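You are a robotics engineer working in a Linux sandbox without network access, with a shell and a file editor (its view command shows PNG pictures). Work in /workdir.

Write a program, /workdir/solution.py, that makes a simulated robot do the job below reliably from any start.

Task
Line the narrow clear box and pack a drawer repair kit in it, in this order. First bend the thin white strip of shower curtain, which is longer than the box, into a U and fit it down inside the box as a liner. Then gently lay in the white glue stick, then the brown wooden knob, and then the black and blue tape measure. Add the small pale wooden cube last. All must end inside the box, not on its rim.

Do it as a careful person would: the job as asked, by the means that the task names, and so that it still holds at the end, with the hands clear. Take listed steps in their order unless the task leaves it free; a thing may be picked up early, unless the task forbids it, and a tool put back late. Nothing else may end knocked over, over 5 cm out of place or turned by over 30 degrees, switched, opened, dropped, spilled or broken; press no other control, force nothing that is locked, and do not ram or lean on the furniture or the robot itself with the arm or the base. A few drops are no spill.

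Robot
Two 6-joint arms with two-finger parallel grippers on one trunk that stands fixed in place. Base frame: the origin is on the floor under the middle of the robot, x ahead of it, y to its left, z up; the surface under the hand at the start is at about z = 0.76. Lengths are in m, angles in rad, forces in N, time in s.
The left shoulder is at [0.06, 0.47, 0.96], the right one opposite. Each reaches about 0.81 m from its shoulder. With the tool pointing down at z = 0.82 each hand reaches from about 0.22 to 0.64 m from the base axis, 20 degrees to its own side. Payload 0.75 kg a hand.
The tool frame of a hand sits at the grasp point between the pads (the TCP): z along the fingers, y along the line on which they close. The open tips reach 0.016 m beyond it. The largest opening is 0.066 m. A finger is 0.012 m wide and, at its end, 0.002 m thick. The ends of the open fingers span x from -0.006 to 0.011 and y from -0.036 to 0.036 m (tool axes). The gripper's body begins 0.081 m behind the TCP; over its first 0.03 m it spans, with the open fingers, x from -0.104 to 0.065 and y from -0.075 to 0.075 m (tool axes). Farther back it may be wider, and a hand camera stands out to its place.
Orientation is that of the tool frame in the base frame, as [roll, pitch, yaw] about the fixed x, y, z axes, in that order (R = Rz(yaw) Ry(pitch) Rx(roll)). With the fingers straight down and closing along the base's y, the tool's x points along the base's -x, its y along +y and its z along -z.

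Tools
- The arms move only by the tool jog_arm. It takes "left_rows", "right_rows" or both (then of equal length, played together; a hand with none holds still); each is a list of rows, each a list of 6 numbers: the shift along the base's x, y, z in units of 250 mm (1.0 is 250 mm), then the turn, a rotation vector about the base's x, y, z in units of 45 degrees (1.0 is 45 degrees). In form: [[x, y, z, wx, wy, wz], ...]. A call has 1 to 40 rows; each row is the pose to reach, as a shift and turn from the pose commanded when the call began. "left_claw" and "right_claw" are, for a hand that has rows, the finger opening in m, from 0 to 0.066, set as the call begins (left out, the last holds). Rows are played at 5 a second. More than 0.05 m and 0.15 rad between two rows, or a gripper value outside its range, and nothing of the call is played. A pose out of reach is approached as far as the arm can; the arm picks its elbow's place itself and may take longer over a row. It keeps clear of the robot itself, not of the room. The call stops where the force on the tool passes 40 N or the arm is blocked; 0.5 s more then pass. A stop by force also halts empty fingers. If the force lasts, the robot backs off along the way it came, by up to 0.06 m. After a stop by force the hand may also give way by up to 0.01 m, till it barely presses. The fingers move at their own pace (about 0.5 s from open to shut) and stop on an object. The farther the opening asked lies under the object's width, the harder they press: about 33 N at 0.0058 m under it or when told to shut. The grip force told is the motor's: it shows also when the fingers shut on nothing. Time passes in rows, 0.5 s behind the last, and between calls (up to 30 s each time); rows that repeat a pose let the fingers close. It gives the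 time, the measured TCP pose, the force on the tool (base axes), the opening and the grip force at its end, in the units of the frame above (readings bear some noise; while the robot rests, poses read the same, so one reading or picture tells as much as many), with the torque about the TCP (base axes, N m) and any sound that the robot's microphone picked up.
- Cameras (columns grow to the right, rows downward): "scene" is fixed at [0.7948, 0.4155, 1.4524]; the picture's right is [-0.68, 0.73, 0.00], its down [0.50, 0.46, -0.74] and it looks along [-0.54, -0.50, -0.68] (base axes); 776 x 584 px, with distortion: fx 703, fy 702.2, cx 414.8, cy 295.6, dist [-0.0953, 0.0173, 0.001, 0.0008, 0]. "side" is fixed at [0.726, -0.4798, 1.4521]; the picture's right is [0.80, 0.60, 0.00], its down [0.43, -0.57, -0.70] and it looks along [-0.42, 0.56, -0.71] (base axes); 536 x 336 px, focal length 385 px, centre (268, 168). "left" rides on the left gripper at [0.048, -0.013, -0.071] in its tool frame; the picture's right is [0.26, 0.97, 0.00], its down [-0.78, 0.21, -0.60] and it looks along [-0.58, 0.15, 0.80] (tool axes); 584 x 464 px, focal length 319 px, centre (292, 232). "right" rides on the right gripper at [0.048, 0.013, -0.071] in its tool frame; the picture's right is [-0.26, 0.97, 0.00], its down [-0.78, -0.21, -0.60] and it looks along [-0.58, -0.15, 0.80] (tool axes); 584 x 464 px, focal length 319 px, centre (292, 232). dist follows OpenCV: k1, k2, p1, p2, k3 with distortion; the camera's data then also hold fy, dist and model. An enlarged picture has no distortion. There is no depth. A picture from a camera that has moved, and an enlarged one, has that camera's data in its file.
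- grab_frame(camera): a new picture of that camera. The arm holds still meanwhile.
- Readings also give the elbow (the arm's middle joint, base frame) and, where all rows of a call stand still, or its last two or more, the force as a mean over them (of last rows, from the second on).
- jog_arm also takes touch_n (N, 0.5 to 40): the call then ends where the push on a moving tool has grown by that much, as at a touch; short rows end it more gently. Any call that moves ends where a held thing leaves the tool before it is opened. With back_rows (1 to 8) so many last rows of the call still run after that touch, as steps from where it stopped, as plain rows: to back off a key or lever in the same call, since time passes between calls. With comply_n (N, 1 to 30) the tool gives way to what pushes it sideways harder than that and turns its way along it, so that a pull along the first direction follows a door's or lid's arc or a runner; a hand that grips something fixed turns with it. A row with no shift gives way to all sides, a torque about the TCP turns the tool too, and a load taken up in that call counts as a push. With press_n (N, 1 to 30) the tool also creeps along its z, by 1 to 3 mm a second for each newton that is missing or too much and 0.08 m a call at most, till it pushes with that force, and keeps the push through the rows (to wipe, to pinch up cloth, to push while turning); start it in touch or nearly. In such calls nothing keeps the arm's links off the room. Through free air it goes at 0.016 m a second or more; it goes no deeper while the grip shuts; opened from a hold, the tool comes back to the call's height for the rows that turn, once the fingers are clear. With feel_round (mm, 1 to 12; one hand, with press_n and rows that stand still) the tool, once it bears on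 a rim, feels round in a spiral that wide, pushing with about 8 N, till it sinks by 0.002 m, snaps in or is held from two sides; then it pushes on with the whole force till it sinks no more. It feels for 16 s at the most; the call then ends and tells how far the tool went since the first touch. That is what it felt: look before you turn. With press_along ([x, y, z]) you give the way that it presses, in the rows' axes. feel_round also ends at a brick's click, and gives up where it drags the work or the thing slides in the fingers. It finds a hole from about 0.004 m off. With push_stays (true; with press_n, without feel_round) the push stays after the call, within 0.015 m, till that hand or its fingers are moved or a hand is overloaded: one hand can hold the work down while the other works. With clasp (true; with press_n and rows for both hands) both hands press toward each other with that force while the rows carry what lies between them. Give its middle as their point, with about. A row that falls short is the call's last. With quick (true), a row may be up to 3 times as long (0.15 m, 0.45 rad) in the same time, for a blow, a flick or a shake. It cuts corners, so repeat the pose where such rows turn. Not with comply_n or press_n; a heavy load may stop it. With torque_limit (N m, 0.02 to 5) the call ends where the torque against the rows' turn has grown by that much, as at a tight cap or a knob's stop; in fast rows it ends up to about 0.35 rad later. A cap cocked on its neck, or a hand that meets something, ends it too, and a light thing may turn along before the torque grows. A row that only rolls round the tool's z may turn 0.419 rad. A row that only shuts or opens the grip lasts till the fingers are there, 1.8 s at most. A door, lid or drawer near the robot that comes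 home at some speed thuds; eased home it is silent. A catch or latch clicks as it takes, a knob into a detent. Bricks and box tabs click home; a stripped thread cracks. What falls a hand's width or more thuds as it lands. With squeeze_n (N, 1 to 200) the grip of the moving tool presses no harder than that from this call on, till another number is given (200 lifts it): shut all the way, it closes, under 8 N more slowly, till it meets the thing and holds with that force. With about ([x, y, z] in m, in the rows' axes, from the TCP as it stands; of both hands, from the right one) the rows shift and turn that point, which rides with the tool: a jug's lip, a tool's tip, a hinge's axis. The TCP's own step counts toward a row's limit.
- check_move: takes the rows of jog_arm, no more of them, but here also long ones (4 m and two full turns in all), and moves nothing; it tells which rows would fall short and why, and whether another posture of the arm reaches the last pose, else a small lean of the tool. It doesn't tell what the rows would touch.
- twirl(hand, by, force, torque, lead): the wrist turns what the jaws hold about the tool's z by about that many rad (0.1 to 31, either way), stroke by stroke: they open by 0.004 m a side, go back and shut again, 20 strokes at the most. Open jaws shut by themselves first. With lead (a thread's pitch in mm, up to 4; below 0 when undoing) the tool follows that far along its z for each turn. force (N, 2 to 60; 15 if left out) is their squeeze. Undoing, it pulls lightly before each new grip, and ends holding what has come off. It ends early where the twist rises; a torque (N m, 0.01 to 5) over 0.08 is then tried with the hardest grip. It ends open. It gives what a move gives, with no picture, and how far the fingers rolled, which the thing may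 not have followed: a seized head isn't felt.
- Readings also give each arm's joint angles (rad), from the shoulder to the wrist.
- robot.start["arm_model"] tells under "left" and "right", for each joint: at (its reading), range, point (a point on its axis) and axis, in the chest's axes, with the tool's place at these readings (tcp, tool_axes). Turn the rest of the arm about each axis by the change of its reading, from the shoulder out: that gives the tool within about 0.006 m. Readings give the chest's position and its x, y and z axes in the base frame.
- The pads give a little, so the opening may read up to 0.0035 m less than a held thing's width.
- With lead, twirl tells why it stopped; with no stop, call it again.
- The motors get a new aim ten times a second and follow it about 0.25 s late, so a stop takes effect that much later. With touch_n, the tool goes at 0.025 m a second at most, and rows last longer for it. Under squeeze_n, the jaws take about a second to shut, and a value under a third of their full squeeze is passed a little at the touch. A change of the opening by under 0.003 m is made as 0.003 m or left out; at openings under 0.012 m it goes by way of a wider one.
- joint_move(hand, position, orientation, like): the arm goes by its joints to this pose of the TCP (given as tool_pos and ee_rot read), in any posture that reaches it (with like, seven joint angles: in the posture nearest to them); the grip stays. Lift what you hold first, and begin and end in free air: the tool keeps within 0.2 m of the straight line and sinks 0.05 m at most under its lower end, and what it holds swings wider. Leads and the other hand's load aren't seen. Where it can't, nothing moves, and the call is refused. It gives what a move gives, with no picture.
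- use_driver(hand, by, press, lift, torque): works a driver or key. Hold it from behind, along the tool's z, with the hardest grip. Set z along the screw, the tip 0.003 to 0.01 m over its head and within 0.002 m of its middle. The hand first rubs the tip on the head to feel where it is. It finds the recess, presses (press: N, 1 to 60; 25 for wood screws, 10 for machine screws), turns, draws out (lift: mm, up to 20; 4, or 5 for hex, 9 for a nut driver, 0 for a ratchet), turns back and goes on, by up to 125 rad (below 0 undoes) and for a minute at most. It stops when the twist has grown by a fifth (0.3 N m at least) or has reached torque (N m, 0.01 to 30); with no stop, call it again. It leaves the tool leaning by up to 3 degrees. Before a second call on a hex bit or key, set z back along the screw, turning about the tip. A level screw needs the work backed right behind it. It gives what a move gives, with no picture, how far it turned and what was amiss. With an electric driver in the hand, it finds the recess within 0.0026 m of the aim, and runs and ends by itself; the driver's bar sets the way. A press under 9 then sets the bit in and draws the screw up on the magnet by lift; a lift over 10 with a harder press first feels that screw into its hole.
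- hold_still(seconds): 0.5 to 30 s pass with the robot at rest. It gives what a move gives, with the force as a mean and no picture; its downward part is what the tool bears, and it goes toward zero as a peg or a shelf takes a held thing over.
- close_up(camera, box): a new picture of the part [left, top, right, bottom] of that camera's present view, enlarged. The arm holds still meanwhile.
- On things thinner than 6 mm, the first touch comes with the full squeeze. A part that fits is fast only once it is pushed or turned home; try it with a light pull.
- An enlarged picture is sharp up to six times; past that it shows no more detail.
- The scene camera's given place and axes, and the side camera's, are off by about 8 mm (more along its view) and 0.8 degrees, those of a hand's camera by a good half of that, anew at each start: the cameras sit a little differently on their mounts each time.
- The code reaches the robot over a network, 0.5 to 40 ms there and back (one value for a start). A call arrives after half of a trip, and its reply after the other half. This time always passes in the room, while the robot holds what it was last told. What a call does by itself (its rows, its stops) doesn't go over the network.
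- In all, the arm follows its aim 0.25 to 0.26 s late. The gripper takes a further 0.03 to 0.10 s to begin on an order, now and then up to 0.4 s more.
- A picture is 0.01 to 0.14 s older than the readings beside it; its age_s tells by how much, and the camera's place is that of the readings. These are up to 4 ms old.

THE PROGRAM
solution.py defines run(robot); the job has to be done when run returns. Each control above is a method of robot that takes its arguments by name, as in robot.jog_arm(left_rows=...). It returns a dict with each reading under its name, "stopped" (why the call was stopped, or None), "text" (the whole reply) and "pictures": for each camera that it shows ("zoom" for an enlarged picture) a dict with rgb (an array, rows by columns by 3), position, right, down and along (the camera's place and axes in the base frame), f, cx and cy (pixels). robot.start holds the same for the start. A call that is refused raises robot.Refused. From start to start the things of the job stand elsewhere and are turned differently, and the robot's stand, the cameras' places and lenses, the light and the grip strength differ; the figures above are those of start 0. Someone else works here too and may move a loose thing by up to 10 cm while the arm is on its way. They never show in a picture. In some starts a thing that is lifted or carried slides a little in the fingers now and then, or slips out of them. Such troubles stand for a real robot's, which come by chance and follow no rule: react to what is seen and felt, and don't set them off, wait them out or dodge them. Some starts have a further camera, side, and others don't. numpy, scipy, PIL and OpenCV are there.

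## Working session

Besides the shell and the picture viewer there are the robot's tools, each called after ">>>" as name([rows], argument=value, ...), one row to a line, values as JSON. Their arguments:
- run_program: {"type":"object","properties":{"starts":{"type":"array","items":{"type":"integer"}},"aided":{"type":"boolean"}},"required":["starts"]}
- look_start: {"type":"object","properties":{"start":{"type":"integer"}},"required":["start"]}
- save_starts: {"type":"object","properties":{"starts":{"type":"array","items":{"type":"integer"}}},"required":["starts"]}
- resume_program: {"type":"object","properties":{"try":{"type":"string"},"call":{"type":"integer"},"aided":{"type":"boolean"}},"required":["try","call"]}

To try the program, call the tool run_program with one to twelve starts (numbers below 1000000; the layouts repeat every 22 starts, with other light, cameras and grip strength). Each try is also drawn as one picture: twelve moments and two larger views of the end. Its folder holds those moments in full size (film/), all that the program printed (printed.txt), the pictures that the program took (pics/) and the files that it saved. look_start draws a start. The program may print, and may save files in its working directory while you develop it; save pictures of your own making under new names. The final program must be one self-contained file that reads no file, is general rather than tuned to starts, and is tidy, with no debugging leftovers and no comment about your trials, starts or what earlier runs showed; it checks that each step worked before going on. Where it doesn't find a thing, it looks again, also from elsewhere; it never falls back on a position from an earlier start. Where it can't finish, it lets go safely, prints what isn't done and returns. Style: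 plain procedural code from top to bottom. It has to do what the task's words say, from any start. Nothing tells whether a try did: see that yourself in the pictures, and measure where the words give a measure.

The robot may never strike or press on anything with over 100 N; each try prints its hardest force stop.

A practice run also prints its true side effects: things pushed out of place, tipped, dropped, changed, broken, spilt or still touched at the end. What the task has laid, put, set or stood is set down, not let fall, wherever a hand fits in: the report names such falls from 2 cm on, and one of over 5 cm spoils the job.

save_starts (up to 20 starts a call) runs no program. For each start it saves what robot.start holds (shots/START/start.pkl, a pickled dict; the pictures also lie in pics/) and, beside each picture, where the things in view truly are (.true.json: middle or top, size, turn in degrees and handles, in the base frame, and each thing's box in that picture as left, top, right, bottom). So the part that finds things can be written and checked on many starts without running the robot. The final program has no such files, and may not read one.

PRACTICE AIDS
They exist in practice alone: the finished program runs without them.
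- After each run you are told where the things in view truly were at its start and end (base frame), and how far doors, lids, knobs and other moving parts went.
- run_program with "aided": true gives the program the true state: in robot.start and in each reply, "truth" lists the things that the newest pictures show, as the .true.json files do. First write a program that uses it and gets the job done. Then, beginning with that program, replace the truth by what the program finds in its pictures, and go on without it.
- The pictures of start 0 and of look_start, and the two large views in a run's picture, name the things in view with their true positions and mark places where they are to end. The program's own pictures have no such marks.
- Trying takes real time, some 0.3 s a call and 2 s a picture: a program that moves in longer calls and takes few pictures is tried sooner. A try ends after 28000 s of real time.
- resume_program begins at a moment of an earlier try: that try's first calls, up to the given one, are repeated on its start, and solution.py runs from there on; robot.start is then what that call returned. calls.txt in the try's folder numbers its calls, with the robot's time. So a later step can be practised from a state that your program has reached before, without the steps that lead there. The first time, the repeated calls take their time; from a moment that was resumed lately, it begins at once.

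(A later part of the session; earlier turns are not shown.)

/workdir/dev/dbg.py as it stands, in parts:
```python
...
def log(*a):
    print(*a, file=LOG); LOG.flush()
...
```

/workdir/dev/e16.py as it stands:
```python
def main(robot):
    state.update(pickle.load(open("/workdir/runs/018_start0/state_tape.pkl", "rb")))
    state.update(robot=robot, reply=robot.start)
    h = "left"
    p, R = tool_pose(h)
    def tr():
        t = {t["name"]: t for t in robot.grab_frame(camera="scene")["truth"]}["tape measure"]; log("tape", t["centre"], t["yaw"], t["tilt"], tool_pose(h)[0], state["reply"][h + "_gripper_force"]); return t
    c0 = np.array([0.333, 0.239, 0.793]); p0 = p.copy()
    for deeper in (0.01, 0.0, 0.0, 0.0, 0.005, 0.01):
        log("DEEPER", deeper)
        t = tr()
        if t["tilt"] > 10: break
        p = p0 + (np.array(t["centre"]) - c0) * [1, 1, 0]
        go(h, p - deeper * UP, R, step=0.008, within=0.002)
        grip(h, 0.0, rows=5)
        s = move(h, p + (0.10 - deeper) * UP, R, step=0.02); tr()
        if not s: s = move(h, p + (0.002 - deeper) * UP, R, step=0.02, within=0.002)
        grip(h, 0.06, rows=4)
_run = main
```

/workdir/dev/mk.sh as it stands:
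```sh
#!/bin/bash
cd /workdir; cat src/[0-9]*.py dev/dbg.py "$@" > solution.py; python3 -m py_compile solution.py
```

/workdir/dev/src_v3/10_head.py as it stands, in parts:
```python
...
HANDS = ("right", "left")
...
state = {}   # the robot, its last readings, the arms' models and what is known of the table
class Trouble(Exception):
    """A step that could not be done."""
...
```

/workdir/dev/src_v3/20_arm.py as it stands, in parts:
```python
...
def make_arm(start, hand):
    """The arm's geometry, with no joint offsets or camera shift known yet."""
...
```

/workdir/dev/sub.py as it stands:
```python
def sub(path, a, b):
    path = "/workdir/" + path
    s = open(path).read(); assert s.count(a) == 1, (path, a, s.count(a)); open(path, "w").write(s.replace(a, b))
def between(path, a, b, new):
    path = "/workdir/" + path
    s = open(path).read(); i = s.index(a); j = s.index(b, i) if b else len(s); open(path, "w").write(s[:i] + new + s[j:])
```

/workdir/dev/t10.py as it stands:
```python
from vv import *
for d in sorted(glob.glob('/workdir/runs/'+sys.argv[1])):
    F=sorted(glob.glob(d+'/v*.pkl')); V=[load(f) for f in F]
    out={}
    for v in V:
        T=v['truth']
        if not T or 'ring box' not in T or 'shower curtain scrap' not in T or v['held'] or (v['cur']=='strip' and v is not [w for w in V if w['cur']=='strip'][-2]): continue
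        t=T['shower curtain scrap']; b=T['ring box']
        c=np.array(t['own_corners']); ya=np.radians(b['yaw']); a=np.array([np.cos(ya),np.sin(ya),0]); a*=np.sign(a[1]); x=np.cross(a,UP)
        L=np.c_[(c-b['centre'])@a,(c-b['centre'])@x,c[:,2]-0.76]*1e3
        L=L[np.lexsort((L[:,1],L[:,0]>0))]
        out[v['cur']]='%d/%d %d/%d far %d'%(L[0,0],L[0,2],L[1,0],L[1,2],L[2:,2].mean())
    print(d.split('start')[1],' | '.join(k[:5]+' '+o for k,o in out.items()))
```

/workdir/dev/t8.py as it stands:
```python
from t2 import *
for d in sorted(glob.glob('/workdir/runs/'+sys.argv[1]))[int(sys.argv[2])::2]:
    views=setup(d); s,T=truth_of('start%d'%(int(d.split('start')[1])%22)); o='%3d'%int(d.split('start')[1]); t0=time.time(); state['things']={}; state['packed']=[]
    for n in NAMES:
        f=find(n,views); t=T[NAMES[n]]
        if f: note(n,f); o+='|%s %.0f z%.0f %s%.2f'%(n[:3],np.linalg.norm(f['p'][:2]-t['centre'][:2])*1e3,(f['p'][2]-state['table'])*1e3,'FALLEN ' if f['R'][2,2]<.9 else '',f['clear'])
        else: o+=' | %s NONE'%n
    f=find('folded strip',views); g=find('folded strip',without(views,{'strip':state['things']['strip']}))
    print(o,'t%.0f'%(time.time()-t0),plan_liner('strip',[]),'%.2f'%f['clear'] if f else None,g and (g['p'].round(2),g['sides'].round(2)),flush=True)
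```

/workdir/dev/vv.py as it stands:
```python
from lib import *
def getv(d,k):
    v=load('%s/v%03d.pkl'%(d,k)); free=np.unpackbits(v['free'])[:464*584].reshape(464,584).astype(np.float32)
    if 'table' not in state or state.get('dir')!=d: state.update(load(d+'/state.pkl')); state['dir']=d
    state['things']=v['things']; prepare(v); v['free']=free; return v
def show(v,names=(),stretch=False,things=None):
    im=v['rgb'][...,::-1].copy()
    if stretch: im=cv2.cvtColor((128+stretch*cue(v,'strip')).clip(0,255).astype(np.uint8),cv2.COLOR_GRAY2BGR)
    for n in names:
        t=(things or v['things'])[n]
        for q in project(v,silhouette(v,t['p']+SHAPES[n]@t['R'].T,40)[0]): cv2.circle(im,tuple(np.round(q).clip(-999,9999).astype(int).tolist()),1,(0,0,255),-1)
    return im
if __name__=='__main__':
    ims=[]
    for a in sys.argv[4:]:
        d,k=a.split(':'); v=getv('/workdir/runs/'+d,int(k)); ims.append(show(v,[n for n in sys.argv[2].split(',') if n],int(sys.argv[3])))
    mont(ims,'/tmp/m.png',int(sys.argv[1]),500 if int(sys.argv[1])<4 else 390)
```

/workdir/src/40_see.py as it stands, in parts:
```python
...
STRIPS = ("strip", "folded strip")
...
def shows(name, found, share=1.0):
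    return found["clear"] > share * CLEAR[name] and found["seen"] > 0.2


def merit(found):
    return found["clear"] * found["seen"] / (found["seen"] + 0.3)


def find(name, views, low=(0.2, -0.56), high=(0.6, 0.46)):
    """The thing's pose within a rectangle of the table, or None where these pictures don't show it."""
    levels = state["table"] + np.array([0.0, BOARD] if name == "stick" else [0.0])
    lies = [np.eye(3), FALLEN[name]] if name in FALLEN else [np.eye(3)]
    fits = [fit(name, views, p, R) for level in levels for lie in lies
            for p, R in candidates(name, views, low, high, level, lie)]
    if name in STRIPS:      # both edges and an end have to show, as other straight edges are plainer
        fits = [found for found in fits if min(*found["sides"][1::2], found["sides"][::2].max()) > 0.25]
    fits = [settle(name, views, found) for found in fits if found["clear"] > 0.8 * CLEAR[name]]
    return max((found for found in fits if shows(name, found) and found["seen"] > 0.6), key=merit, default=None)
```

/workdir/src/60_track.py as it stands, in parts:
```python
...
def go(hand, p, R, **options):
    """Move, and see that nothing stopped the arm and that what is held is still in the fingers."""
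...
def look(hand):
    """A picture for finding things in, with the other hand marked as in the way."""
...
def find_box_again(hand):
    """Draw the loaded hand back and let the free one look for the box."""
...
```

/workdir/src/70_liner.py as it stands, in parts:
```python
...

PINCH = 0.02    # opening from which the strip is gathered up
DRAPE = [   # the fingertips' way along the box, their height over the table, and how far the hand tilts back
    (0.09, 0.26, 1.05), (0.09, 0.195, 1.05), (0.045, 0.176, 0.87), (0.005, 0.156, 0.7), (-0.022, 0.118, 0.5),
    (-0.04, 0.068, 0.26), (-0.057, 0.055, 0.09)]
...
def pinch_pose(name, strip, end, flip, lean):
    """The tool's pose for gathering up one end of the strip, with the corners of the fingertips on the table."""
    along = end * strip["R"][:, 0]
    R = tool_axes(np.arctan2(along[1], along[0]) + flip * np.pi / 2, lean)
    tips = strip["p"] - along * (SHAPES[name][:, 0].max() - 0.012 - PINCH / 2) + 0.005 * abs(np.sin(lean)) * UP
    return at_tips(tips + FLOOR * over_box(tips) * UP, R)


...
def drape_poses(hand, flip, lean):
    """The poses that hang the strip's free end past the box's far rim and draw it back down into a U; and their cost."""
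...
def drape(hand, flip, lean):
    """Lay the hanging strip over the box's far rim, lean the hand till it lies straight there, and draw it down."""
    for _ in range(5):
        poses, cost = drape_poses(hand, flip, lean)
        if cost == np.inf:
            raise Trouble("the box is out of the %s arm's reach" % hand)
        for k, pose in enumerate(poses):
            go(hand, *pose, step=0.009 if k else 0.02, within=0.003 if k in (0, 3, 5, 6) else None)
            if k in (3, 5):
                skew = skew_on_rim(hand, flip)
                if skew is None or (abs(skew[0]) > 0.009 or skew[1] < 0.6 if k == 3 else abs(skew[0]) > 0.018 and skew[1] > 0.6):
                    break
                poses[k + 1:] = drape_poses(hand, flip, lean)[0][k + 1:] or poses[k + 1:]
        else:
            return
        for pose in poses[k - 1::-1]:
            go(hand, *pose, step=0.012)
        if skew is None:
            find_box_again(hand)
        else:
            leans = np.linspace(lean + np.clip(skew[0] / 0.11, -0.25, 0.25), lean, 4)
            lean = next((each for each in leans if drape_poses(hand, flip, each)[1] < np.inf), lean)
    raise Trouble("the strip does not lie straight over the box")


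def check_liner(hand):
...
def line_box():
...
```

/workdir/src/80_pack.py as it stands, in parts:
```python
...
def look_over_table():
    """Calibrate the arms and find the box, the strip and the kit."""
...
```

```bash
cd /workdir; cat dev/e15.py | sed -n 1,51p; cat dev/e16.py | tail -12; cat dev/e17.py; for d in runs/01[4-9]* runs/02[0-3]*; do echo "== $d"; cat $d/log.txt $d/printed.txt 2>/dev/null| grep -E "TRIAL|RESULT" | head -14 | cut -c1-200; done
```

```text
def truth(name):
    r = state["robot"].grab_frame(camera="scene")
    return {t["name"]: t for t in r["truth"]}.get(TRUE[name])
def trial(hand, end, flip, lean, opening, margin, mode, amount):
    t = truth("strip"); c = np.array(t["own_corners"]); c = c @ GR.T + GP
    a, b = c[:2].mean(0), c[2:].mean(0)
    if (b - a)[0] < 0: a, b = b, a
    along = end * unit((b - a) * [1, 1, 0]); tip = (a if end > 0 else b) * [1, 1, 0] + state["table"] * UP
    R = tool_axes(np.arctan2(along[1], along[0]) + flip * np.pi / 2, lean)
    p, R = at_tips(tip + along * (margin + opening / 2) + 0.005 * abs(np.sin(lean)) * UP, R)
    if strain(hand, p, R) == np.inf or clearance(p + hand_points(opening) @ R.T, state["things"]) < 0.001: return
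    travel(hand, p, R, claw=opening)
    go(hand, p + 0.015 * UP, R, within=0.0015, step=0.015)
    f0 = np.array(state["reply"][hand + "_contact_force"])
    if mode == "depth":
        go(hand, p - amount * UP, R, step=0.005, pressing=True)
        f1 = np.array(state["reply"][hand + "_contact_force"]); ax = tool_pose(hand)[1]
        grip(hand, 0.0, rows=6)
    else:
        go(hand, p - 0.002 * UP, R, step=0.005, pressing=True)
        grip(hand, opening, rows=6, press_n=amount, press_along=[0, 0, -1])
        f1 = np.array(state["reply"][hand + "_contact_force"]); ax = tool_pose(hand)[1]
        grip(hand, 0.0, rows=6, press_n=amount, press_along=[0, 0, -1])
        state[hand]["play"] = np.zeros(6)
    g0 = gap(hand); z = (tool_pose(hand)[0] - p)[2]
    s = move(hand, p + 0.05 * UP + 0.008 * along, R, step=0.012)
    t2 = truth("strip")
    log("TRIAL", hand, "end", end, "flip", flip, "lean", lean, "open", opening, "margin", margin, mode, amount, "| dF %.0f roll %.2f z %.1f" % ((f1 - f0)[2], np.degrees(ax[2, 1]), z * 1e3), "gap", g0, gap(hand), "top before", t["top_z"], "after", t2["top_z"], "HELD" if t2["top_z"] > 0.795 else "MISS", s or "")
    move(hand, p + 0.004 * UP - 0.008 * along, R, step=0.012)
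    grip(hand, opening, rows=4)
    go(hand, p + 0.05 * UP, R, step=0.012)
def main(robot):
    global GR, GP
    state.update(robot=robot, reply=robot.start, things={}, packed=[], held=None)
    for hand in HANDS:
        state[hand] = make_arm(robot.start, hand)
    views = survey(); calibrate(views)
    views = [prepare(view) for view in views]
    for name in SHAPES:
        found = find(name, views)
        if found: note(name, found)
    t = truth("strip"); c = np.array(t["own_corners"]); d = c[2:].mean(0) - c[:2].mean(0)
    s = state["things"]["strip"]; dy = (np.arctan2(s["R"][1, 0], s["R"][0, 0]) - np.arctan2(d[1], d[0]) + np.pi / 2) % np.pi - np.pi / 2
    GR = turn(dy * UP); GP = s["p"] - GR @ c.mean(0)
    hand, end, flip, lean = plan_liner()
    rng = np.random.default_rng(int(abs(s["p"][0]) * 1e7))
    for k in range(8):
        e = 1 if k % 2 == 0 else -1
        mode, amount = [("depth", 0.005), ("depth", 0.012), ("press", 8), ("press", 15)][rng.integers(4)]
        trial(hand, e, flip * e * end, 0.35, [0.02, 0.03, 0.04][rng.integers(3)], [0.006, 0.012][rng.integers(2)], mode, amount)
_run = main
    c0 = np.array([0.333, 0.239, 0.793]); p0 = p.copy()
    for deeper in (0.01, 0.0, 0.0, 0.0, 0.005, 0.01):
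        log("DEEPER", deeper)
        t = tr()
        if t["tilt"] > 10: break
        p = p0 + (np.array(t["centre"]) - c0) * [1, 1, 0]
        go(h, p - deeper * UP, R, step=0.008, within=0.002)
        grip(h, 0.0, rows=5)
        s = move(h, p + (0.10 - deeper) * UP, R, step=0.02); tr()
        if not s: s = move(h, p + (0.002 - deeper) * UP, R, step=0.02, within=0.002)
        grip(h, 0.06, rows=4)
_run = main
def pack(name):
    pass
def packing_cost(l): return 0
_ins = inspect
def inspect(hand):
    views = _ins(hand)
    box = state["things"]["box"]
    for yaw in SIDE[hand] * np.array([0.6, 2.4]):
        p, R = viewpoint(box["p"], yaw, 0.15, 0.45)
        if strain(hand, p, R) < np.inf:
            travel(hand, p, R); look(hand)
    return views
== runs/014_start0
== runs/015_start0
== runs/016_start0
== runs/017_start12
== runs/017_start16
== runs/017_start20
== runs/017_start21
== runs/017_start4
== runs/017_start5
== runs/017_start8
== runs/017_start9
== runs/018_start0
== runs/019_start0
TRIAL right end 1 flip -1 lean 0.35 open 0.02 margin 0.012 depth 0.005 | dF 13 roll -0.29 z 0.2 gap 0.0021 0.0018 top before 0.764 after 0.826 HELD 
TRIAL right end -1 flip 1 lean 0.35 open 0.02 margin 0.006 press 15 | dF 15 roll -1.28 z -0.5 gap 0.0018 0.0018 top before 0.776 after 0.802 HELD 
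TRIAL right end 1 flip -1 lean 0.35 open 0.02 margin 0.012 depth 0.012 | dF 24 roll -0.86 z 0.0 gap 0.0014 0.0014 top before 0.775 after 0.829 HELD 
TRIAL right end -1 flip 1 lean 0.35 open 0.04 margin 0.012 press 15 | dF 14 roll -0.81 z -0.1 gap 0.0018 0.0018 top before 0.778 after 0.806 HELD 
== runs/019_start1
TRIAL right end 1 flip -1 lean 0.35 open 0.02 margin 0.012 press 15 | dF 20 roll -0.93 z 1.8 gap 0.0019 0.0018 top before 0.764 after 0.804 HELD 
TRIAL right end -1 flip 1 lean 0.35 open 0.04 margin 0.012 depth 0.005 | dF 9 roll -0.25 z 2.1 gap 0.0016 0.0016 top before 0.773 after 0.823 HELD 
TRIAL right end 1 flip -1 lean 0.35 open 0.03 margin 0.012 press 15 | dF 15 roll -0.56 z 1.7 gap 0.0022 0.0018 top before 0.773 after 0.812 HELD 
TRIAL right end -1 flip 1 lean 0.35 open 0.04 margin 0.006 press 8 | dF 6 roll -0.35 z 1.8 gap 0.0016 0.0016 top before 0.779 after 0.816 HELD 
TRIAL right end 1 flip -1 lean 0.35 open 0.04 margin 0.012 press 8 | dF 7 roll -0.22 z 2.0 gap 0.0018 0.0018 top before 0.779 after 0.824 HELD 
TRIAL right end -1 flip 1 lean 0.35 open 0.02 margin 0.012 depth 0.005 | dF 10 roll -0.41 z 1.6 gap 0.0019 0.0018 top before 0.784 after 0.832 HELD 
TRIAL right end 1 flip -1 lean 0.35 open 0.03 margin 0.012 press 15 | dF 25 roll -0.40 z 1.6 gap 0.0016 0.0014 top before 0.784 after 0.821 HELD 
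TRIAL right end -1 flip 1 lean 0.35 open 0.02 margin 0.012 depth 0.005 | dF 14 roll -0.21 z 1.7 gap 0.0018 0.0018 top before 0.783 after 0.831 HELD 
== runs/019_start2
TRIAL right end 1 flip -1 lean 0.35 open 0.04 margin 0.012 depth 0.012 | dF 44 roll -0.93 z 1.7 gap 0.0114 0.0017 top before 0.764 after 0.843 HELD 
TRIAL right end -1 flip 1 lean 0.35 open 0.02 margin 0.006 press 15 | dF 15 roll -0.99 z 0.5 gap 0.0017 0.0017 top before 0.773 after 0.803 HELD 
TRIAL right end 1 flip -1 lean 0.35 open 0.04 margin 0.012 press 15 | dF 25 roll -0.37 z 1.6 gap 0.0019 0.0017 top before 0.779 after 0.812 HELD 
TRIAL right end -1 flip 1 lean 0.35 open 0.03 margin 0.012 depth 0.012 | dF 20 roll -1.15 z 1.1 gap 0.0014 0.0014 top before 0.778 after 0.823 HELD 
TRIAL right end 1 flip -1 lean 0.35 open 0.03 margin 0.006 depth 0.005 | dF 12 roll -0.39 z 1.3 gap 0.0015 0.0015 top before 0.776 after 0.826 HELD 
TRIAL right end -1 flip 1 lean 0.35 open 0.04 margin 0.012 press 15 | dF 27 roll -0.57 z 0.7 gap 0.0015 0.0015 top before 0.776 after 0.805 HELD 
TRIAL right end 1 flip -1 lean 0.35 open 0.02 margin 0.012 depth 0.005 | dF 11 roll -0.60 z 1.3 gap 0.0017 0.0017 top before 0.776 after 0.826 HELD 
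TRIAL right end -1 flip 1 lean 0.35 open 0.03 margin 0.012 press 15 | dF 22 roll -0.46 z 0.6 gap 0.0017 0.0015 top before 0.777 after 0.81 HELD 
== runs/019_start3
TRIAL right end 1 flip -1 lean 0.35 open 0.02 margin 0.012 press 8 | dF 6 roll -0.43 z 1.0 gap 0.0018 0.0016 top before 0.764 after 0.813 HELD 
TRIAL right end -1 flip 1 lean 0.35 open 0.04 margin 0.006 press 15 | dF 15 roll -0.75 z 0.6 gap 0.0018 0.0018 top before 0.773 after 0.808 HELD 
TRIAL right end 1 flip -1 lean 0.35 open 0.02 margin 0.006 press 8 | dF 17 roll 0.14 z 0.8 gap 0.0016 0.0016 top before 0.776 after 0.826 HELD 
TRIAL right end -1 flip 1 lean 0.35 open 0.04 margin 0.012 depth 0.005 | dF 8 roll -0.43 z 1.0 gap 0.0016 0.0016 top before 0.776 after 0.828 HELD 
TRIAL right end 1 flip -1 lean 0.35 open 0.02 margin 0.012 press 8 | dF 22 roll -0.14 z 0.9 gap 0.0016 0.0016 top before 0.777 after 0.818 HELD 
TRIAL right end -1 flip 1 lean 0.35 open 0.04 margin 0.012 press 8 | dF 13 roll -0.30 z 0.7 gap 0.0016 0.0016 top before 0.777 after 0.817 HELD 
TRIAL right end 1 flip -1 lean 0.35 open 0.03 margin 0.012 press 15 | dF 18 roll 0.33 z 0.2 gap 0.0021 0.0016 top before 0.775 after 0.81 HELD 
TRIAL right end -1 flip 1 lean 0.35 open 0.02 margin 0.012 press 8 | dF 12 roll 0.14 z 1.0 gap 0.0016 0.0016 top before 0.777 after 0.809 HELD 
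== runs/019_start5
TRIAL right end 1 flip -1 lean 0.35 open 0.02 margin 0.012 press 8 | dF 11 roll -0.50 z 3.0 gap 0.0014 0.0014 top before 0.764 after 0.809 HELD 
TRIAL right end -1 flip 1 lean 0.35 open 0.04 margin 0.012 press 8 | dF 18 roll -0.28 z 2.1 gap 0.0014 0.0014 top before 0.77 after 0.803 HELD 
TRIAL right end 1 flip -1 lean 0.35 open 0.03 margin 0.012 press 8 | dF 22 roll -0.21 z 2.7 gap 0.0018 0.0016 top before 0.772 after 0.808 HELD 
TRIAL right end -1 flip 1 lean 0.35 open 0.03 margin 0.006 press 8 | dF 7 roll -0.46 z 1.6 gap 0.0 0.0 top before 0.773 after 0.775 MISS 
TRIAL right end 1 flip -1 lean 0.35 open 0.04 margin 0.006 press 8 | dF 34 roll -0.60 z 2.4 gap 0.0016 0.0016 top before 0.775 after 0.81 HELD 
TRIAL right end -1 flip 1 lean 0.35 open 0.04 margin 0.012 press 15 | dF 19 roll -0.84 z 2.0 gap 0.0016 0.0016 top before 0.777 after 0.807 HELD 
TRIAL right end 1 flip -1 lean 0.35 open 0.04 margin 0.012 depth 0.012 | dF 29 roll -0.76 z 2.7 gap 0.0108 0.0018 top before 0.776 after 0.846 HELD 
TRIAL right end -1 flip 1 lean 0.35 open 0.03 margin 0.012 depth 0.005 | dF 13 roll -0.27 z 2.4 gap 0.0016 0.0016 top before 0.781 after 0.828 HELD 
== runs/019_start8
TRIAL right end 1 flip -1 lean 0.35 open 0.02 margin 0.006 press 15 | dF 17 roll -0.53 z 0.8 gap 0.0016 0.0016 top before 0.764 after 0.81 HELD 
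TRIAL right end -1 flip 1 lean 0.35 open 0.04 margin 0.006 press 8 | dF 10 roll -0.46 z 1.3 gap 0.002 0.002 top before 0.771 after 0.815 HELD 
TRIAL right end 1 flip -1 lean 0.35 open 0.03 margin 0.012 press 15 | dF 15 roll -0.21 z 0.4 gap 0.002 0.002 top before 0.775 after 0.8 HELD 
TRIAL right end -1 flip 1 lean 0.35 open 0.02 margin 0.012 press 8 | dF 8 roll -0.17 z 1.2 gap 0.0016 0.0016 top before 0.779 after 0.813 HELD 
TRIAL right end 1 flip -1 lean 0.35 open 0.04 margin 0.012 press 8 | dF 23 roll 0.24 z 1.1 gap 0.0016 0.0016 top before 0.779 after 0.817 HELD 
TRIAL right end -1 flip 1 lean 0.35 open 0.02 margin 0.006 depth 0.005 | dF 12 roll -0.34 z 1.2 gap 0.0016 0.0016 top before 0.779 after 0.823 HELD 
TRIAL right end 1 flip -1 lean 0.35 open 0.04 margin 0.006 press 15 | dF 16 roll -0.05 z 0.8 gap 0.002 0.002 top before 0.779 after 0.812 HELD 
TRIAL right end -1 flip 1 lean 0.35 open 0.04 margin 0.006 depth 0.005 | dF 10 roll -0.21 z 1.1 gap 0.0016 0.0016 top before 0.779 after 0.828 HELD 
== runs/020_start0
== runs/021_start0
== runs/022_start0
== runs/023_start1
== runs/023_start12
== runs/023_start16
== runs/023_start2
== runs/023_start4
== runs/023_start8
```

```bash
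cd /workdir/dev; OMP_NUM_THREADS=1 python3 t10.py '029*' | cut -c1-75; OMP_NUM_THREADS=1 python3 t10.py '030*'; grep -H VARIANT ../runs/030*/log.txt | sed 's/.*start//; s/.log.txt:VARIANT//' | tr '\n' ';'; grep -A3 "^DRAPE" src_v3/70*; cat e19.py | head -20; for s in 44 51 52 53; do grep -E "^  (move|look)" ../runs/032_start$s/log.txt | awk '/0.118\]/{f=1} f' | head -5 | cut -c1-150; done
```

```text
10 strip -73/56 -68/26 far 54 | stick -72/50 -63/14 far 46 | knob -71/45 -6
11 strip -67/40 -72/47 far 61 | stick -70/38 -71/44 far 56 | knob -71/37 -7
13 strip -61/43 -70/4 far 60 | stick -59/36 -70/4 far 56 | knob -63/36 -70/
15 strip -73/51 -73/56 far 54 | stick -73/47 -72/52 far 46 | knob -73/46 -7
16 strip -74/61 -68/23 far 45 | stick -73/56 -67/16 far 39 | knob -73/55 -6
17 strip -57/36 -67/21 far 52 | stick -49/22 -70/8 far 45 | knob -53/23 -67
18 strip -74/60 -69/28 far 45 | stick -63/57 -74/58 far 38 | knob -58/55 -7
19 strip -58/40 -71/17 far 59 | stick -53/15 -70/4 far 53 | knob -56/19 -69
22 strip -60/47 -71/17 far 60 | stick -58/19 -67/4 far 56 | knob -62/19 -63
23 strip -71/31 -58/31 far 46 | stick -69/53 -72/60 far 38 | knob -72/55 -6
24 strip -61/61 -73/55 far 55 | stick -62/57 -73/51 far 46 | knob -60/52 -7
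25 strip -68/25 -72/49 far 54 | stick -67/42 -69/51 far 46 | knob -68/42 -6
13 
17 
19 strip -73/73 -71/66 far 34 | after -73/73 -71/66 far 34
22 strip -72/62 -75/60 far 54 | after -72/62 -75/60 far 54
26 strip -41/6 -15/5 far 21 | after -41/6 -15/5 far 21
27 strip -197/0 -137/0 far 0
28 strip -72/74 -78/68 far 35 | after -72/74 -78/68 far 35
29 strip -40/51 -49/61 far 46 | after -40/51 -49/61 far 46
30 strip -64/56 -74/62 far 50 | after -64/56 -74/62 far 50
33 strip 150/15 175/19 far 1
35 strip -45/52 -42/55 far 47 | after -45/52 -42/55 far 47
36 strip -57/61 -74/58 far 48 | after -57/61 -74/58 far 48
13 1;17 2;19 1;22 1;26 2;27 0;28 1;29 2;30 0;33 0;35 2;36 0;DRAPE = [   # the fingertips' way along the box, their height over the table, and how far the hand tilts back
    (0.09, 0.26, 1.05), (0.09, 0.195, 1.05), (0.045, 0.176, 0.87), (0.005, 0.156, 0.7), (-0.022, 0.118, 0.5),
    (-0.04, 0.068, 0.26), (-0.058, 0.049, 0.09)]

def pack(name):
    pass
def packing_cost(l): return 0
def arc(r):
    return [(0.09, 0.26, 1.05), (0.09, 0.061 + r + 0.012, 1.05)] + [(0.078 - r * np.sin(a), 0.061 + r * np.cos(a), t) for a, t in ((0.3, 0.87), (0.65, 0.7), (1.0, 0.5), (1.3, 0.3))] + [(-0.058, 0.049, 0.09)]
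OLD = list(DRAPE)
INS = [(0.03, 0.26, 0.8), (0.03, 0.19, 0.8), (0.01, 0.162, 0.7), (-0.02, 0.13, 0.55), (-0.045, 0.10, 0.4), (-0.056, 0.07, 0.25), (-0.054, 0.035, 0.1)]
def measure(hand):
    look(other(hand)); T = state["robot"].truth
    b = T['ring box']; B = turn(np.radians(b['yaw'] % 180) * UP); c = (np.array(T['shower curtain scrap']['own_corners']) - [*b['centre'][:2], 0.76]) @ B
    e = c[3] - c[2]; note("box", dict(p=np.r_[np.array(b['centre'][:2]) + OFF[0], state["table"]], R=B))
    return c[2:, 1].mean(), np.arctan2(e[0], e[1]), B[:, 1]
OFF = [None]
def drape(hand, flip, lean):
    look(other(hand)); OFF[0] = state["things"]["box"]["p"][:2] - state["robot"].truth['ring box']['centre'][:2]
    for path in (INS, arc(0.125), OLD, INS):
        DRAPE[:] = path; log("VARIANT")
        shift = 0
        for it in range(3):
            poses, cost = drape_poses(hand, flip, lean)
  move r [ 0.4   -0.026  0.118] err [-2.1 -2.  -4.9] 0.9 F [-12. -13.  -1.] gap 0.0015 #94 
  move r [ 0.4   -0.044  0.068] err [-1.4 -1.4  0. ] 0.7 F [-12. -15.   1.] gap 0.0015 #95 
  look 4 l  box [0.4, 0.0, 0.79] y-90.0 t0 strip [0.405, 0.024, 0.812] top 0.833
  move r [ 0.398 -0.061  0.055] err [ 0.7 -0.9  0.1] 0.3 F [-12. -16.   0.] gap 0.0015 #98 
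  move r [ 0.399 -0.062  0.096] err [1.6 3.  1.8] 0.5 F [-1. -2. -9.] gap 0.0117 #100 
  move r [ 0.399 -0.019  0.118] err [-1.3 -2.1 -2.4] 0.5 F [ -9. -11.   1.] gap 0.0015 #94 
  move r [ 0.399 -0.037  0.068] err [-0.3 -2.  -0.3] 0.3 F [-12. -17.   2.] gap 0.0015 #95 
  look 4 l  box [0.4, 0.0, 0.79] y-90.0 t0 strip [0.399, 0.024, 0.811] top 0.836
  move r [ 0.399 -0.054  0.055] err [ 0.2 -0.1 -0.2] 0.4 F [-12. -17.   1.] gap 0.0015 #98 
  move r [ 0.4   -0.054  0.095] err [1.1 2.6 0.4] 0.5 F [ -1.  -1. -10.] gap 0.0125 #100 
  move r [ 0.408 -0.072  0.118] err [-2.1 -0.5 -4.8] 0.7 F [-10.  -9.   0.] gap 0.0016 #103 
  move r [ 0.411 -0.089  0.068] err [ 0.1 -2.2  0.1] 0.6 F [ -9. -10.   0.] gap 0.0016 #104 
  look 5 l  box [0.408, -0.045, 0.79] y100.0 t0 strip [0.401, -0.02, 0.81] top 0.839
  move r [ 0.414 -0.106  0.055] err [-1.2 -0.6  0.5] 0.2 F [-10. -12.   1.] gap 0.0016 #107 
  move r [ 0.413 -0.106  0.096] err [2.1 2.6 3. ] 0.2 F [ 0. -1. -8.] gap 0.0116 #109 
  move r [0.393 0.031 0.118] err [-1.2  0.1  0.5] 0.5 F [-3. -6.  2.] gap 0.0014 #115 
  move r [0.394 0.013 0.068] err [-0.4  0.5 -0.6] 0.4 F [-10. -17.   2.] gap 0.0014 #117 
  look 6 l  box [0.4, 0.05, 0.79] y-90.0 t0 strip [0.4, 0.079, 0.809] top 0.835
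  move r [ 0.394 -0.003  0.055] err [-1.1 -1.2  1.4] 0.3 F [ -8. -17.   3.] gap 0.0014 #120 
  move r [ 0.393 -0.004  0.097] err [1.1 3.3 0.3] 0.2 F [ 2.  0. -9.] gap 0.0125 #122 
```

```bash
cd /workdir; for d in runs/02[6-9]* runs/030* runs/032*; do s=$(grep -E "SKEW_ON_RIM ->|^DRAPE" $d/log.txt | sed -E 's/np.float[0-9]+\(([-0-9]*\.[0-9]{0,3})[-0-9e]*\)/\1/g; s/SKEW_ON_RIM -> //; s/DRAPE.*/D/' | tr '\n' ' '); echo "${d#runs/} $s"; done | sed 's/start//; s/, 0.99[0-9]//g; s/0\.0//g' | awk 'NF>4'
```

```text
028_10 D (-01) (-14, 0.717) (01) (01) 
028_11 D (12) (04) (06) 
028_12 D (-01) (07, 0.975) 
028_16 D (-05) (15, 0.347) (-22) (-05) (12, 0.449) (-11) (-05) (12, 0.583) (-13) (-13) 
028_6 D (-05, 0.989) (06, 00) (-11) (-04) (-01, 0.954) 
028_8 D (-10) (-04) (-07, 0.274) (-10) (-02) (-02) 
029_11 D (09) (03) (06) 
029_13 D (18) (10) (06) (04, 0.988) 
029_16 D (-11) (4.163) (03) 
029_18 D (-11) (-02) (-05) 
029_19 D (09) (03) (03) 
029_22 D (10) (04) (06) 
029_24 D (12) (04) (07) 
029_25 D (-41, 0.509) (-05) (-04) 
030_13 D (27, 0.205) (-22, 78) (31, 0.190) (-11, 0.340) (31, 50) (-08, 96) (-13, 0.350) 
030_26 D (30, 0.409) (13) (03) (06, 0.458) 
030_29 D (39, 0.727) (03) (24, -11) 
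030_30 D (15) (04) (09) 
030_35 D (-04) (-13, 0.506) 
030_36 D (-28, 0.794) (04) (03) 
032_45 D (-10) (-01) (-04) 
032_46 D (-04) (04, -72) 
032_48 D (30, -29) (25, 0.167) (-14, 0.204) 
032_52 D (16) (03) (-02) 
032_53 D (43, 0.864) (09) (01) (01) 
```

```bash
cd /workdir/dev; cat sub.py; python3 - <<'E'
from sub import *
between('src/40_see.py','def merit(found):','def find(name','''def whole(name, found):
    """Whether a long thing's ends show as well as its edges: plain straight edges are to be seen all over."""
    ends, edges = found["sides"][::2], found["sides"][1::2]
    return min(*edges, ends.min() if name == "stick" else ends.max()) > 0.25 or name not in (*STRIPS, "stick")


def merit(found):
    return found["clear"] * found["seen"] / (found["seen"] + 0.3)


''')
sub('src/40_see.py','''    if name in STRIPS:      # both edges and an end have to show, as other straight edges are plainer
        fits = [found for found in fits if min(*found["sides"][1::2], found["sides"][::2].max()) > 0.25]
''','')
sub('src/40_see.py','''    return max((found for found in fits if shows(name, found) and found["seen"] > 0.6), key=merit, default=None)''','''    fits = [found for found in fits if shows(name, found) and whole(name, found) and found["seen"] > 1.2]
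    return max(fits, key=merit, default=None)''')
E
tail -32 ../src/40_see.py; (OMP_NUM_THREADS=1 python3 t8.py '032*' 0 & OMP_NUM_THREADS=1 python3 t8.py '032*' 1; wait) | cut -c1-200
```

```text
def sub(path, a, b):
    path = "/workdir/" + path
    s = open(path).read(); assert s.count(a) == 1, (path, a, s.count(a)); open(path, "w").write(s.replace(a, b))
def between(path, a, b, new):
    path = "/workdir/" + path
    s = open(path).read(); i = s.index(a); j = s.index(b, i) if b else len(s); open(path, "w").write(s[:i] + new + s[j:])
        around = points + 0.008 * unit((points - centre) * [1, 1, 0] + 1e-9)
        around[:, 2] = level + BOARD
        pixels = [project(view, around)[None] for view in views]
        wood = [sample_at(cue(view, "cube"), each) - 0.5 for view, each in zip(views, pixels)]
        level += BOARD * (np.sum(wood * np.array([sample_at(view["free"], each) for view, each in zip(views, pixels)])) > 0)
    rise = level - points[:, 2].min()
    return fit(name, views, found["p"] + rise * UP, found["R"]) if abs(rise) > 0.001 else found


def shows(name, found, share=1.0):
    return found["clear"] > share * CLEAR[name] and found["seen"] > 0.2


def whole(name, found):
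    """Whether a long thing's ends show as well as its edges: plain straight edges are to be seen all over."""
    ends, edges = found["sides"][::2], found["sides"][1::2]
    return min(*edges, ends.min() if name == "stick" else ends.max()) > 0.25 or name not in (*STRIPS, "stick")


def merit(found):
    return found["clear"] * found["seen"] / (found["seen"] + 0.3)


def find(name, views, low=(0.2, -0.56), high=(0.6, 0.46)):
    """The thing's pose within a rectangle of the table, or None where these pictures don't show it."""
    levels = state["table"] + np.array([0.0, BOARD] if name == "stick" else [0.0])
    lies = [np.eye(3), FALLEN[name]] if name in FALLEN else [np.eye(3)]
    fits = [fit(name, views, p, R) for level in levels for lie in lies
            for p, R in candidates(name, views, low, high, level, lie)]
    fits = [settle(name, views, found) for found in fits if found["clear"] > 0.8 * CLEAR[name]]
    fits = [found for found in fits if shows(name, found) and whole(name, found) and found["seen"] > 1.2]
    return max(fits, key=merit, default=None)
 45|box 5 z0 0.97|str 5 z0 0.74|sti 3 z9 0.79|kno 4 z0 0.86|tap 5 z0 0.65|cub 4 z0 0.86 t17 ('right', 1, 1, 0.35) 0.54 None
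 44|box 4 z0 0.97|str 4 z0 0.91|sti 2 z9 0.79|kno 5 z0 0.87|tap 3 z0 0.67|cub 5 z0 0.88 t17 ('right', 1, 1, 0.35) 0.66 None
 47|box 2 z0 0.96|str 2 z0 0.79|sti 2 z9 0.80|kno 2 z0 0.84|tap 2 z0 0.70|cub 3 z0 0.78 t16 ('right', 1, 1, 0.35) 0.63 None
 46|box 5 z0 0.96|str 6 z0 0.81|sti 5 z9 0.83|kno 5 z0 0.90|tap 5 z0 0.72|cub 5 z0 0.87 t17 ('right', 1, 1, 0.35) 0.59 None
 49|box 4 z0 0.94|str 5 z0 0.75|sti 3 z9 0.84|kno 2 z0 0.81|tap 4 z0 0.72|cub 6 z0 0.84 t15 ('right', 1, 1, 0.35) 0.57 None
 48|box 4 z0 0.96|str 2 z0 0.76|sti 2 z9 0.88|kno 4 z0 0.87|tap 5 z0 0.70|cub 2 z0 0.85 t15 ('right', 1, 1, 0.35) 0.57 None
 51|box 3 z0 0.96|str 2 z0 0.84|sti 3 z9 0.82|kno 3 z0 0.90|tap 3 z0 0.63|cub 1 z0 0.86 t16 ('right', 1, 1, 0.35) 0.62 None
 50|box 7 z0 0.95|str 8 z0 0.83|sti 6 z9 0.80|kno 5 z0 0.88|tap 6 z0 0.72|cub 9 z0 0.87 t15 ('right', 1, 1, 0.35) 0.62 None
 53|box 7 z0 0.94|str 7 z0 0.84|sti 7 z9 0.84|kno 10 z0 0.82|tap 8 z0 0.62|cub 5 z0 0.81 t17 ('right', 1, 1, 0.35) 0.61 None
 52|box 7 z0 0.98|str 8 z0 0.84|sti 5 z9 0.78|kno 6 z0 0.88|tap 8 z0 0.78|cub 9 z0 0.88 t18 ('right', 1, 1, 0.35) 0.62 None
 55|box 3 z0 0.95|str 2 z0 0.86|sti 2 z9 0.82|kno 3 z0 0.87|tap 3 z0 0.74|cub 1 z0 0.85 t16 ('right', 1, 1, 0.35) 0.59 None
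 54|box 7 z0 0.95|str 6 z0 0.70|sti 7 z9 0.71|kno 8 z0 0.85|tap 9 z0 0.67|cub 5 z0 0.79 t16 ('right', 1, 1, 0.35) 0.51 None
```

```bash
cd /workdir/dev; python3 - <<'E'
from sub import *
sub('src/70_liner.py','PINCH = 0.02    # opening from which the strip is gathered up','PINCH, MARGIN = 0.02, 0.012     # opening from which the strip is gathered up, and how far from its end')
sub('src/70_liner.py','.max() - 0.012 - PINCH / 2)','.max() - MARGIN - PINCH / 2)')
sub('src/70_liner.py','''    for _ in range(5):
        poses, cost = drape_poses(hand, flip, lean)''','''    twisted = 0
    for _ in range(5):
        poses, cost = drape_poses(hand, flip, lean)''')
sub('src/70_liner.py','within=0.003 if k in (0, 3, 5, 6) else None)','within=None if k in (1, 2, 4) else 0.003)')
sub('src/70_liner.py','''        if skew is None:
            find_box_again(hand)
        else:
            leans''','''        if skew is None:
            find_box_again(hand)
            continue
        twisted += int(skew[1] < 0.6) + int(skew[1] < 0.25)
        if twisted > 1:
            break
        else:
            leans''')
sub('src/70_liner.py','''        else:
            leans = np.linspace(lean + np.clip(skew[0] / 0.11, -0.25, 0.25), lean, 4)
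            lean = next((each for each in leans if drape_poses(hand, flip, each)[1] < np.inf), lean)
''','''        leans = np.linspace(lean + np.clip(skew[0] / 0.11, -0.25, 0.25), lean, 4)
        lean = next((each for each in leans if drape_poses(hand, flip, each)[1] < np.inf), lean)
''')
E
cat > e22.py <<'E'

import re
S = int(re.findall(r"start(\d+)", os.getcwd())[-1])
def main(robot):
    global drape, PINCH, MARGIN
    state.update(robot=robot, reply=robot.start, things={}, packed=[], held=None)
    for hand in HANDS: state[hand] = make_arm(robot.start, hand)
    look_over_table()
    V, W, X = S % 3, S // 3 % 2, S // 6 % 2; log("VARIANT path", V, "deep", W, "respread", X)
    if V == 0: DRAPE[6:] = [(-0.036, 0.040, 0.15), (-0.054, 0.045, 0.09)]
    if V == 1: DRAPE[5:] = [(-0.028, 0.072, 0.26), (-0.03, 0.035, 0.15), (-0.052, 0.038, 0.09)]
    if V == 2: DRAPE[6:] = [(-0.044, 0.048, 0.15), (-0.058, 0.050, 0.05)]
    if W: PINCH, MARGIN = 0.027, 0.008
    d0, done = drape, []
    def drape(hand, flip, lean):
        if X and not done:
            done.append(1)
            go(hand, *drape_poses(hand, flip, lean)[0][0], step=0.02)
            raise Trouble("deliberate")
        return d0(hand, flip, lean)
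    line_box()
    CUR[0] = "after"
    robot.hold_still(seconds=10); look("right")
_run = main
E
./mk.sh dev/e22.py
```

```text
(no output)
```

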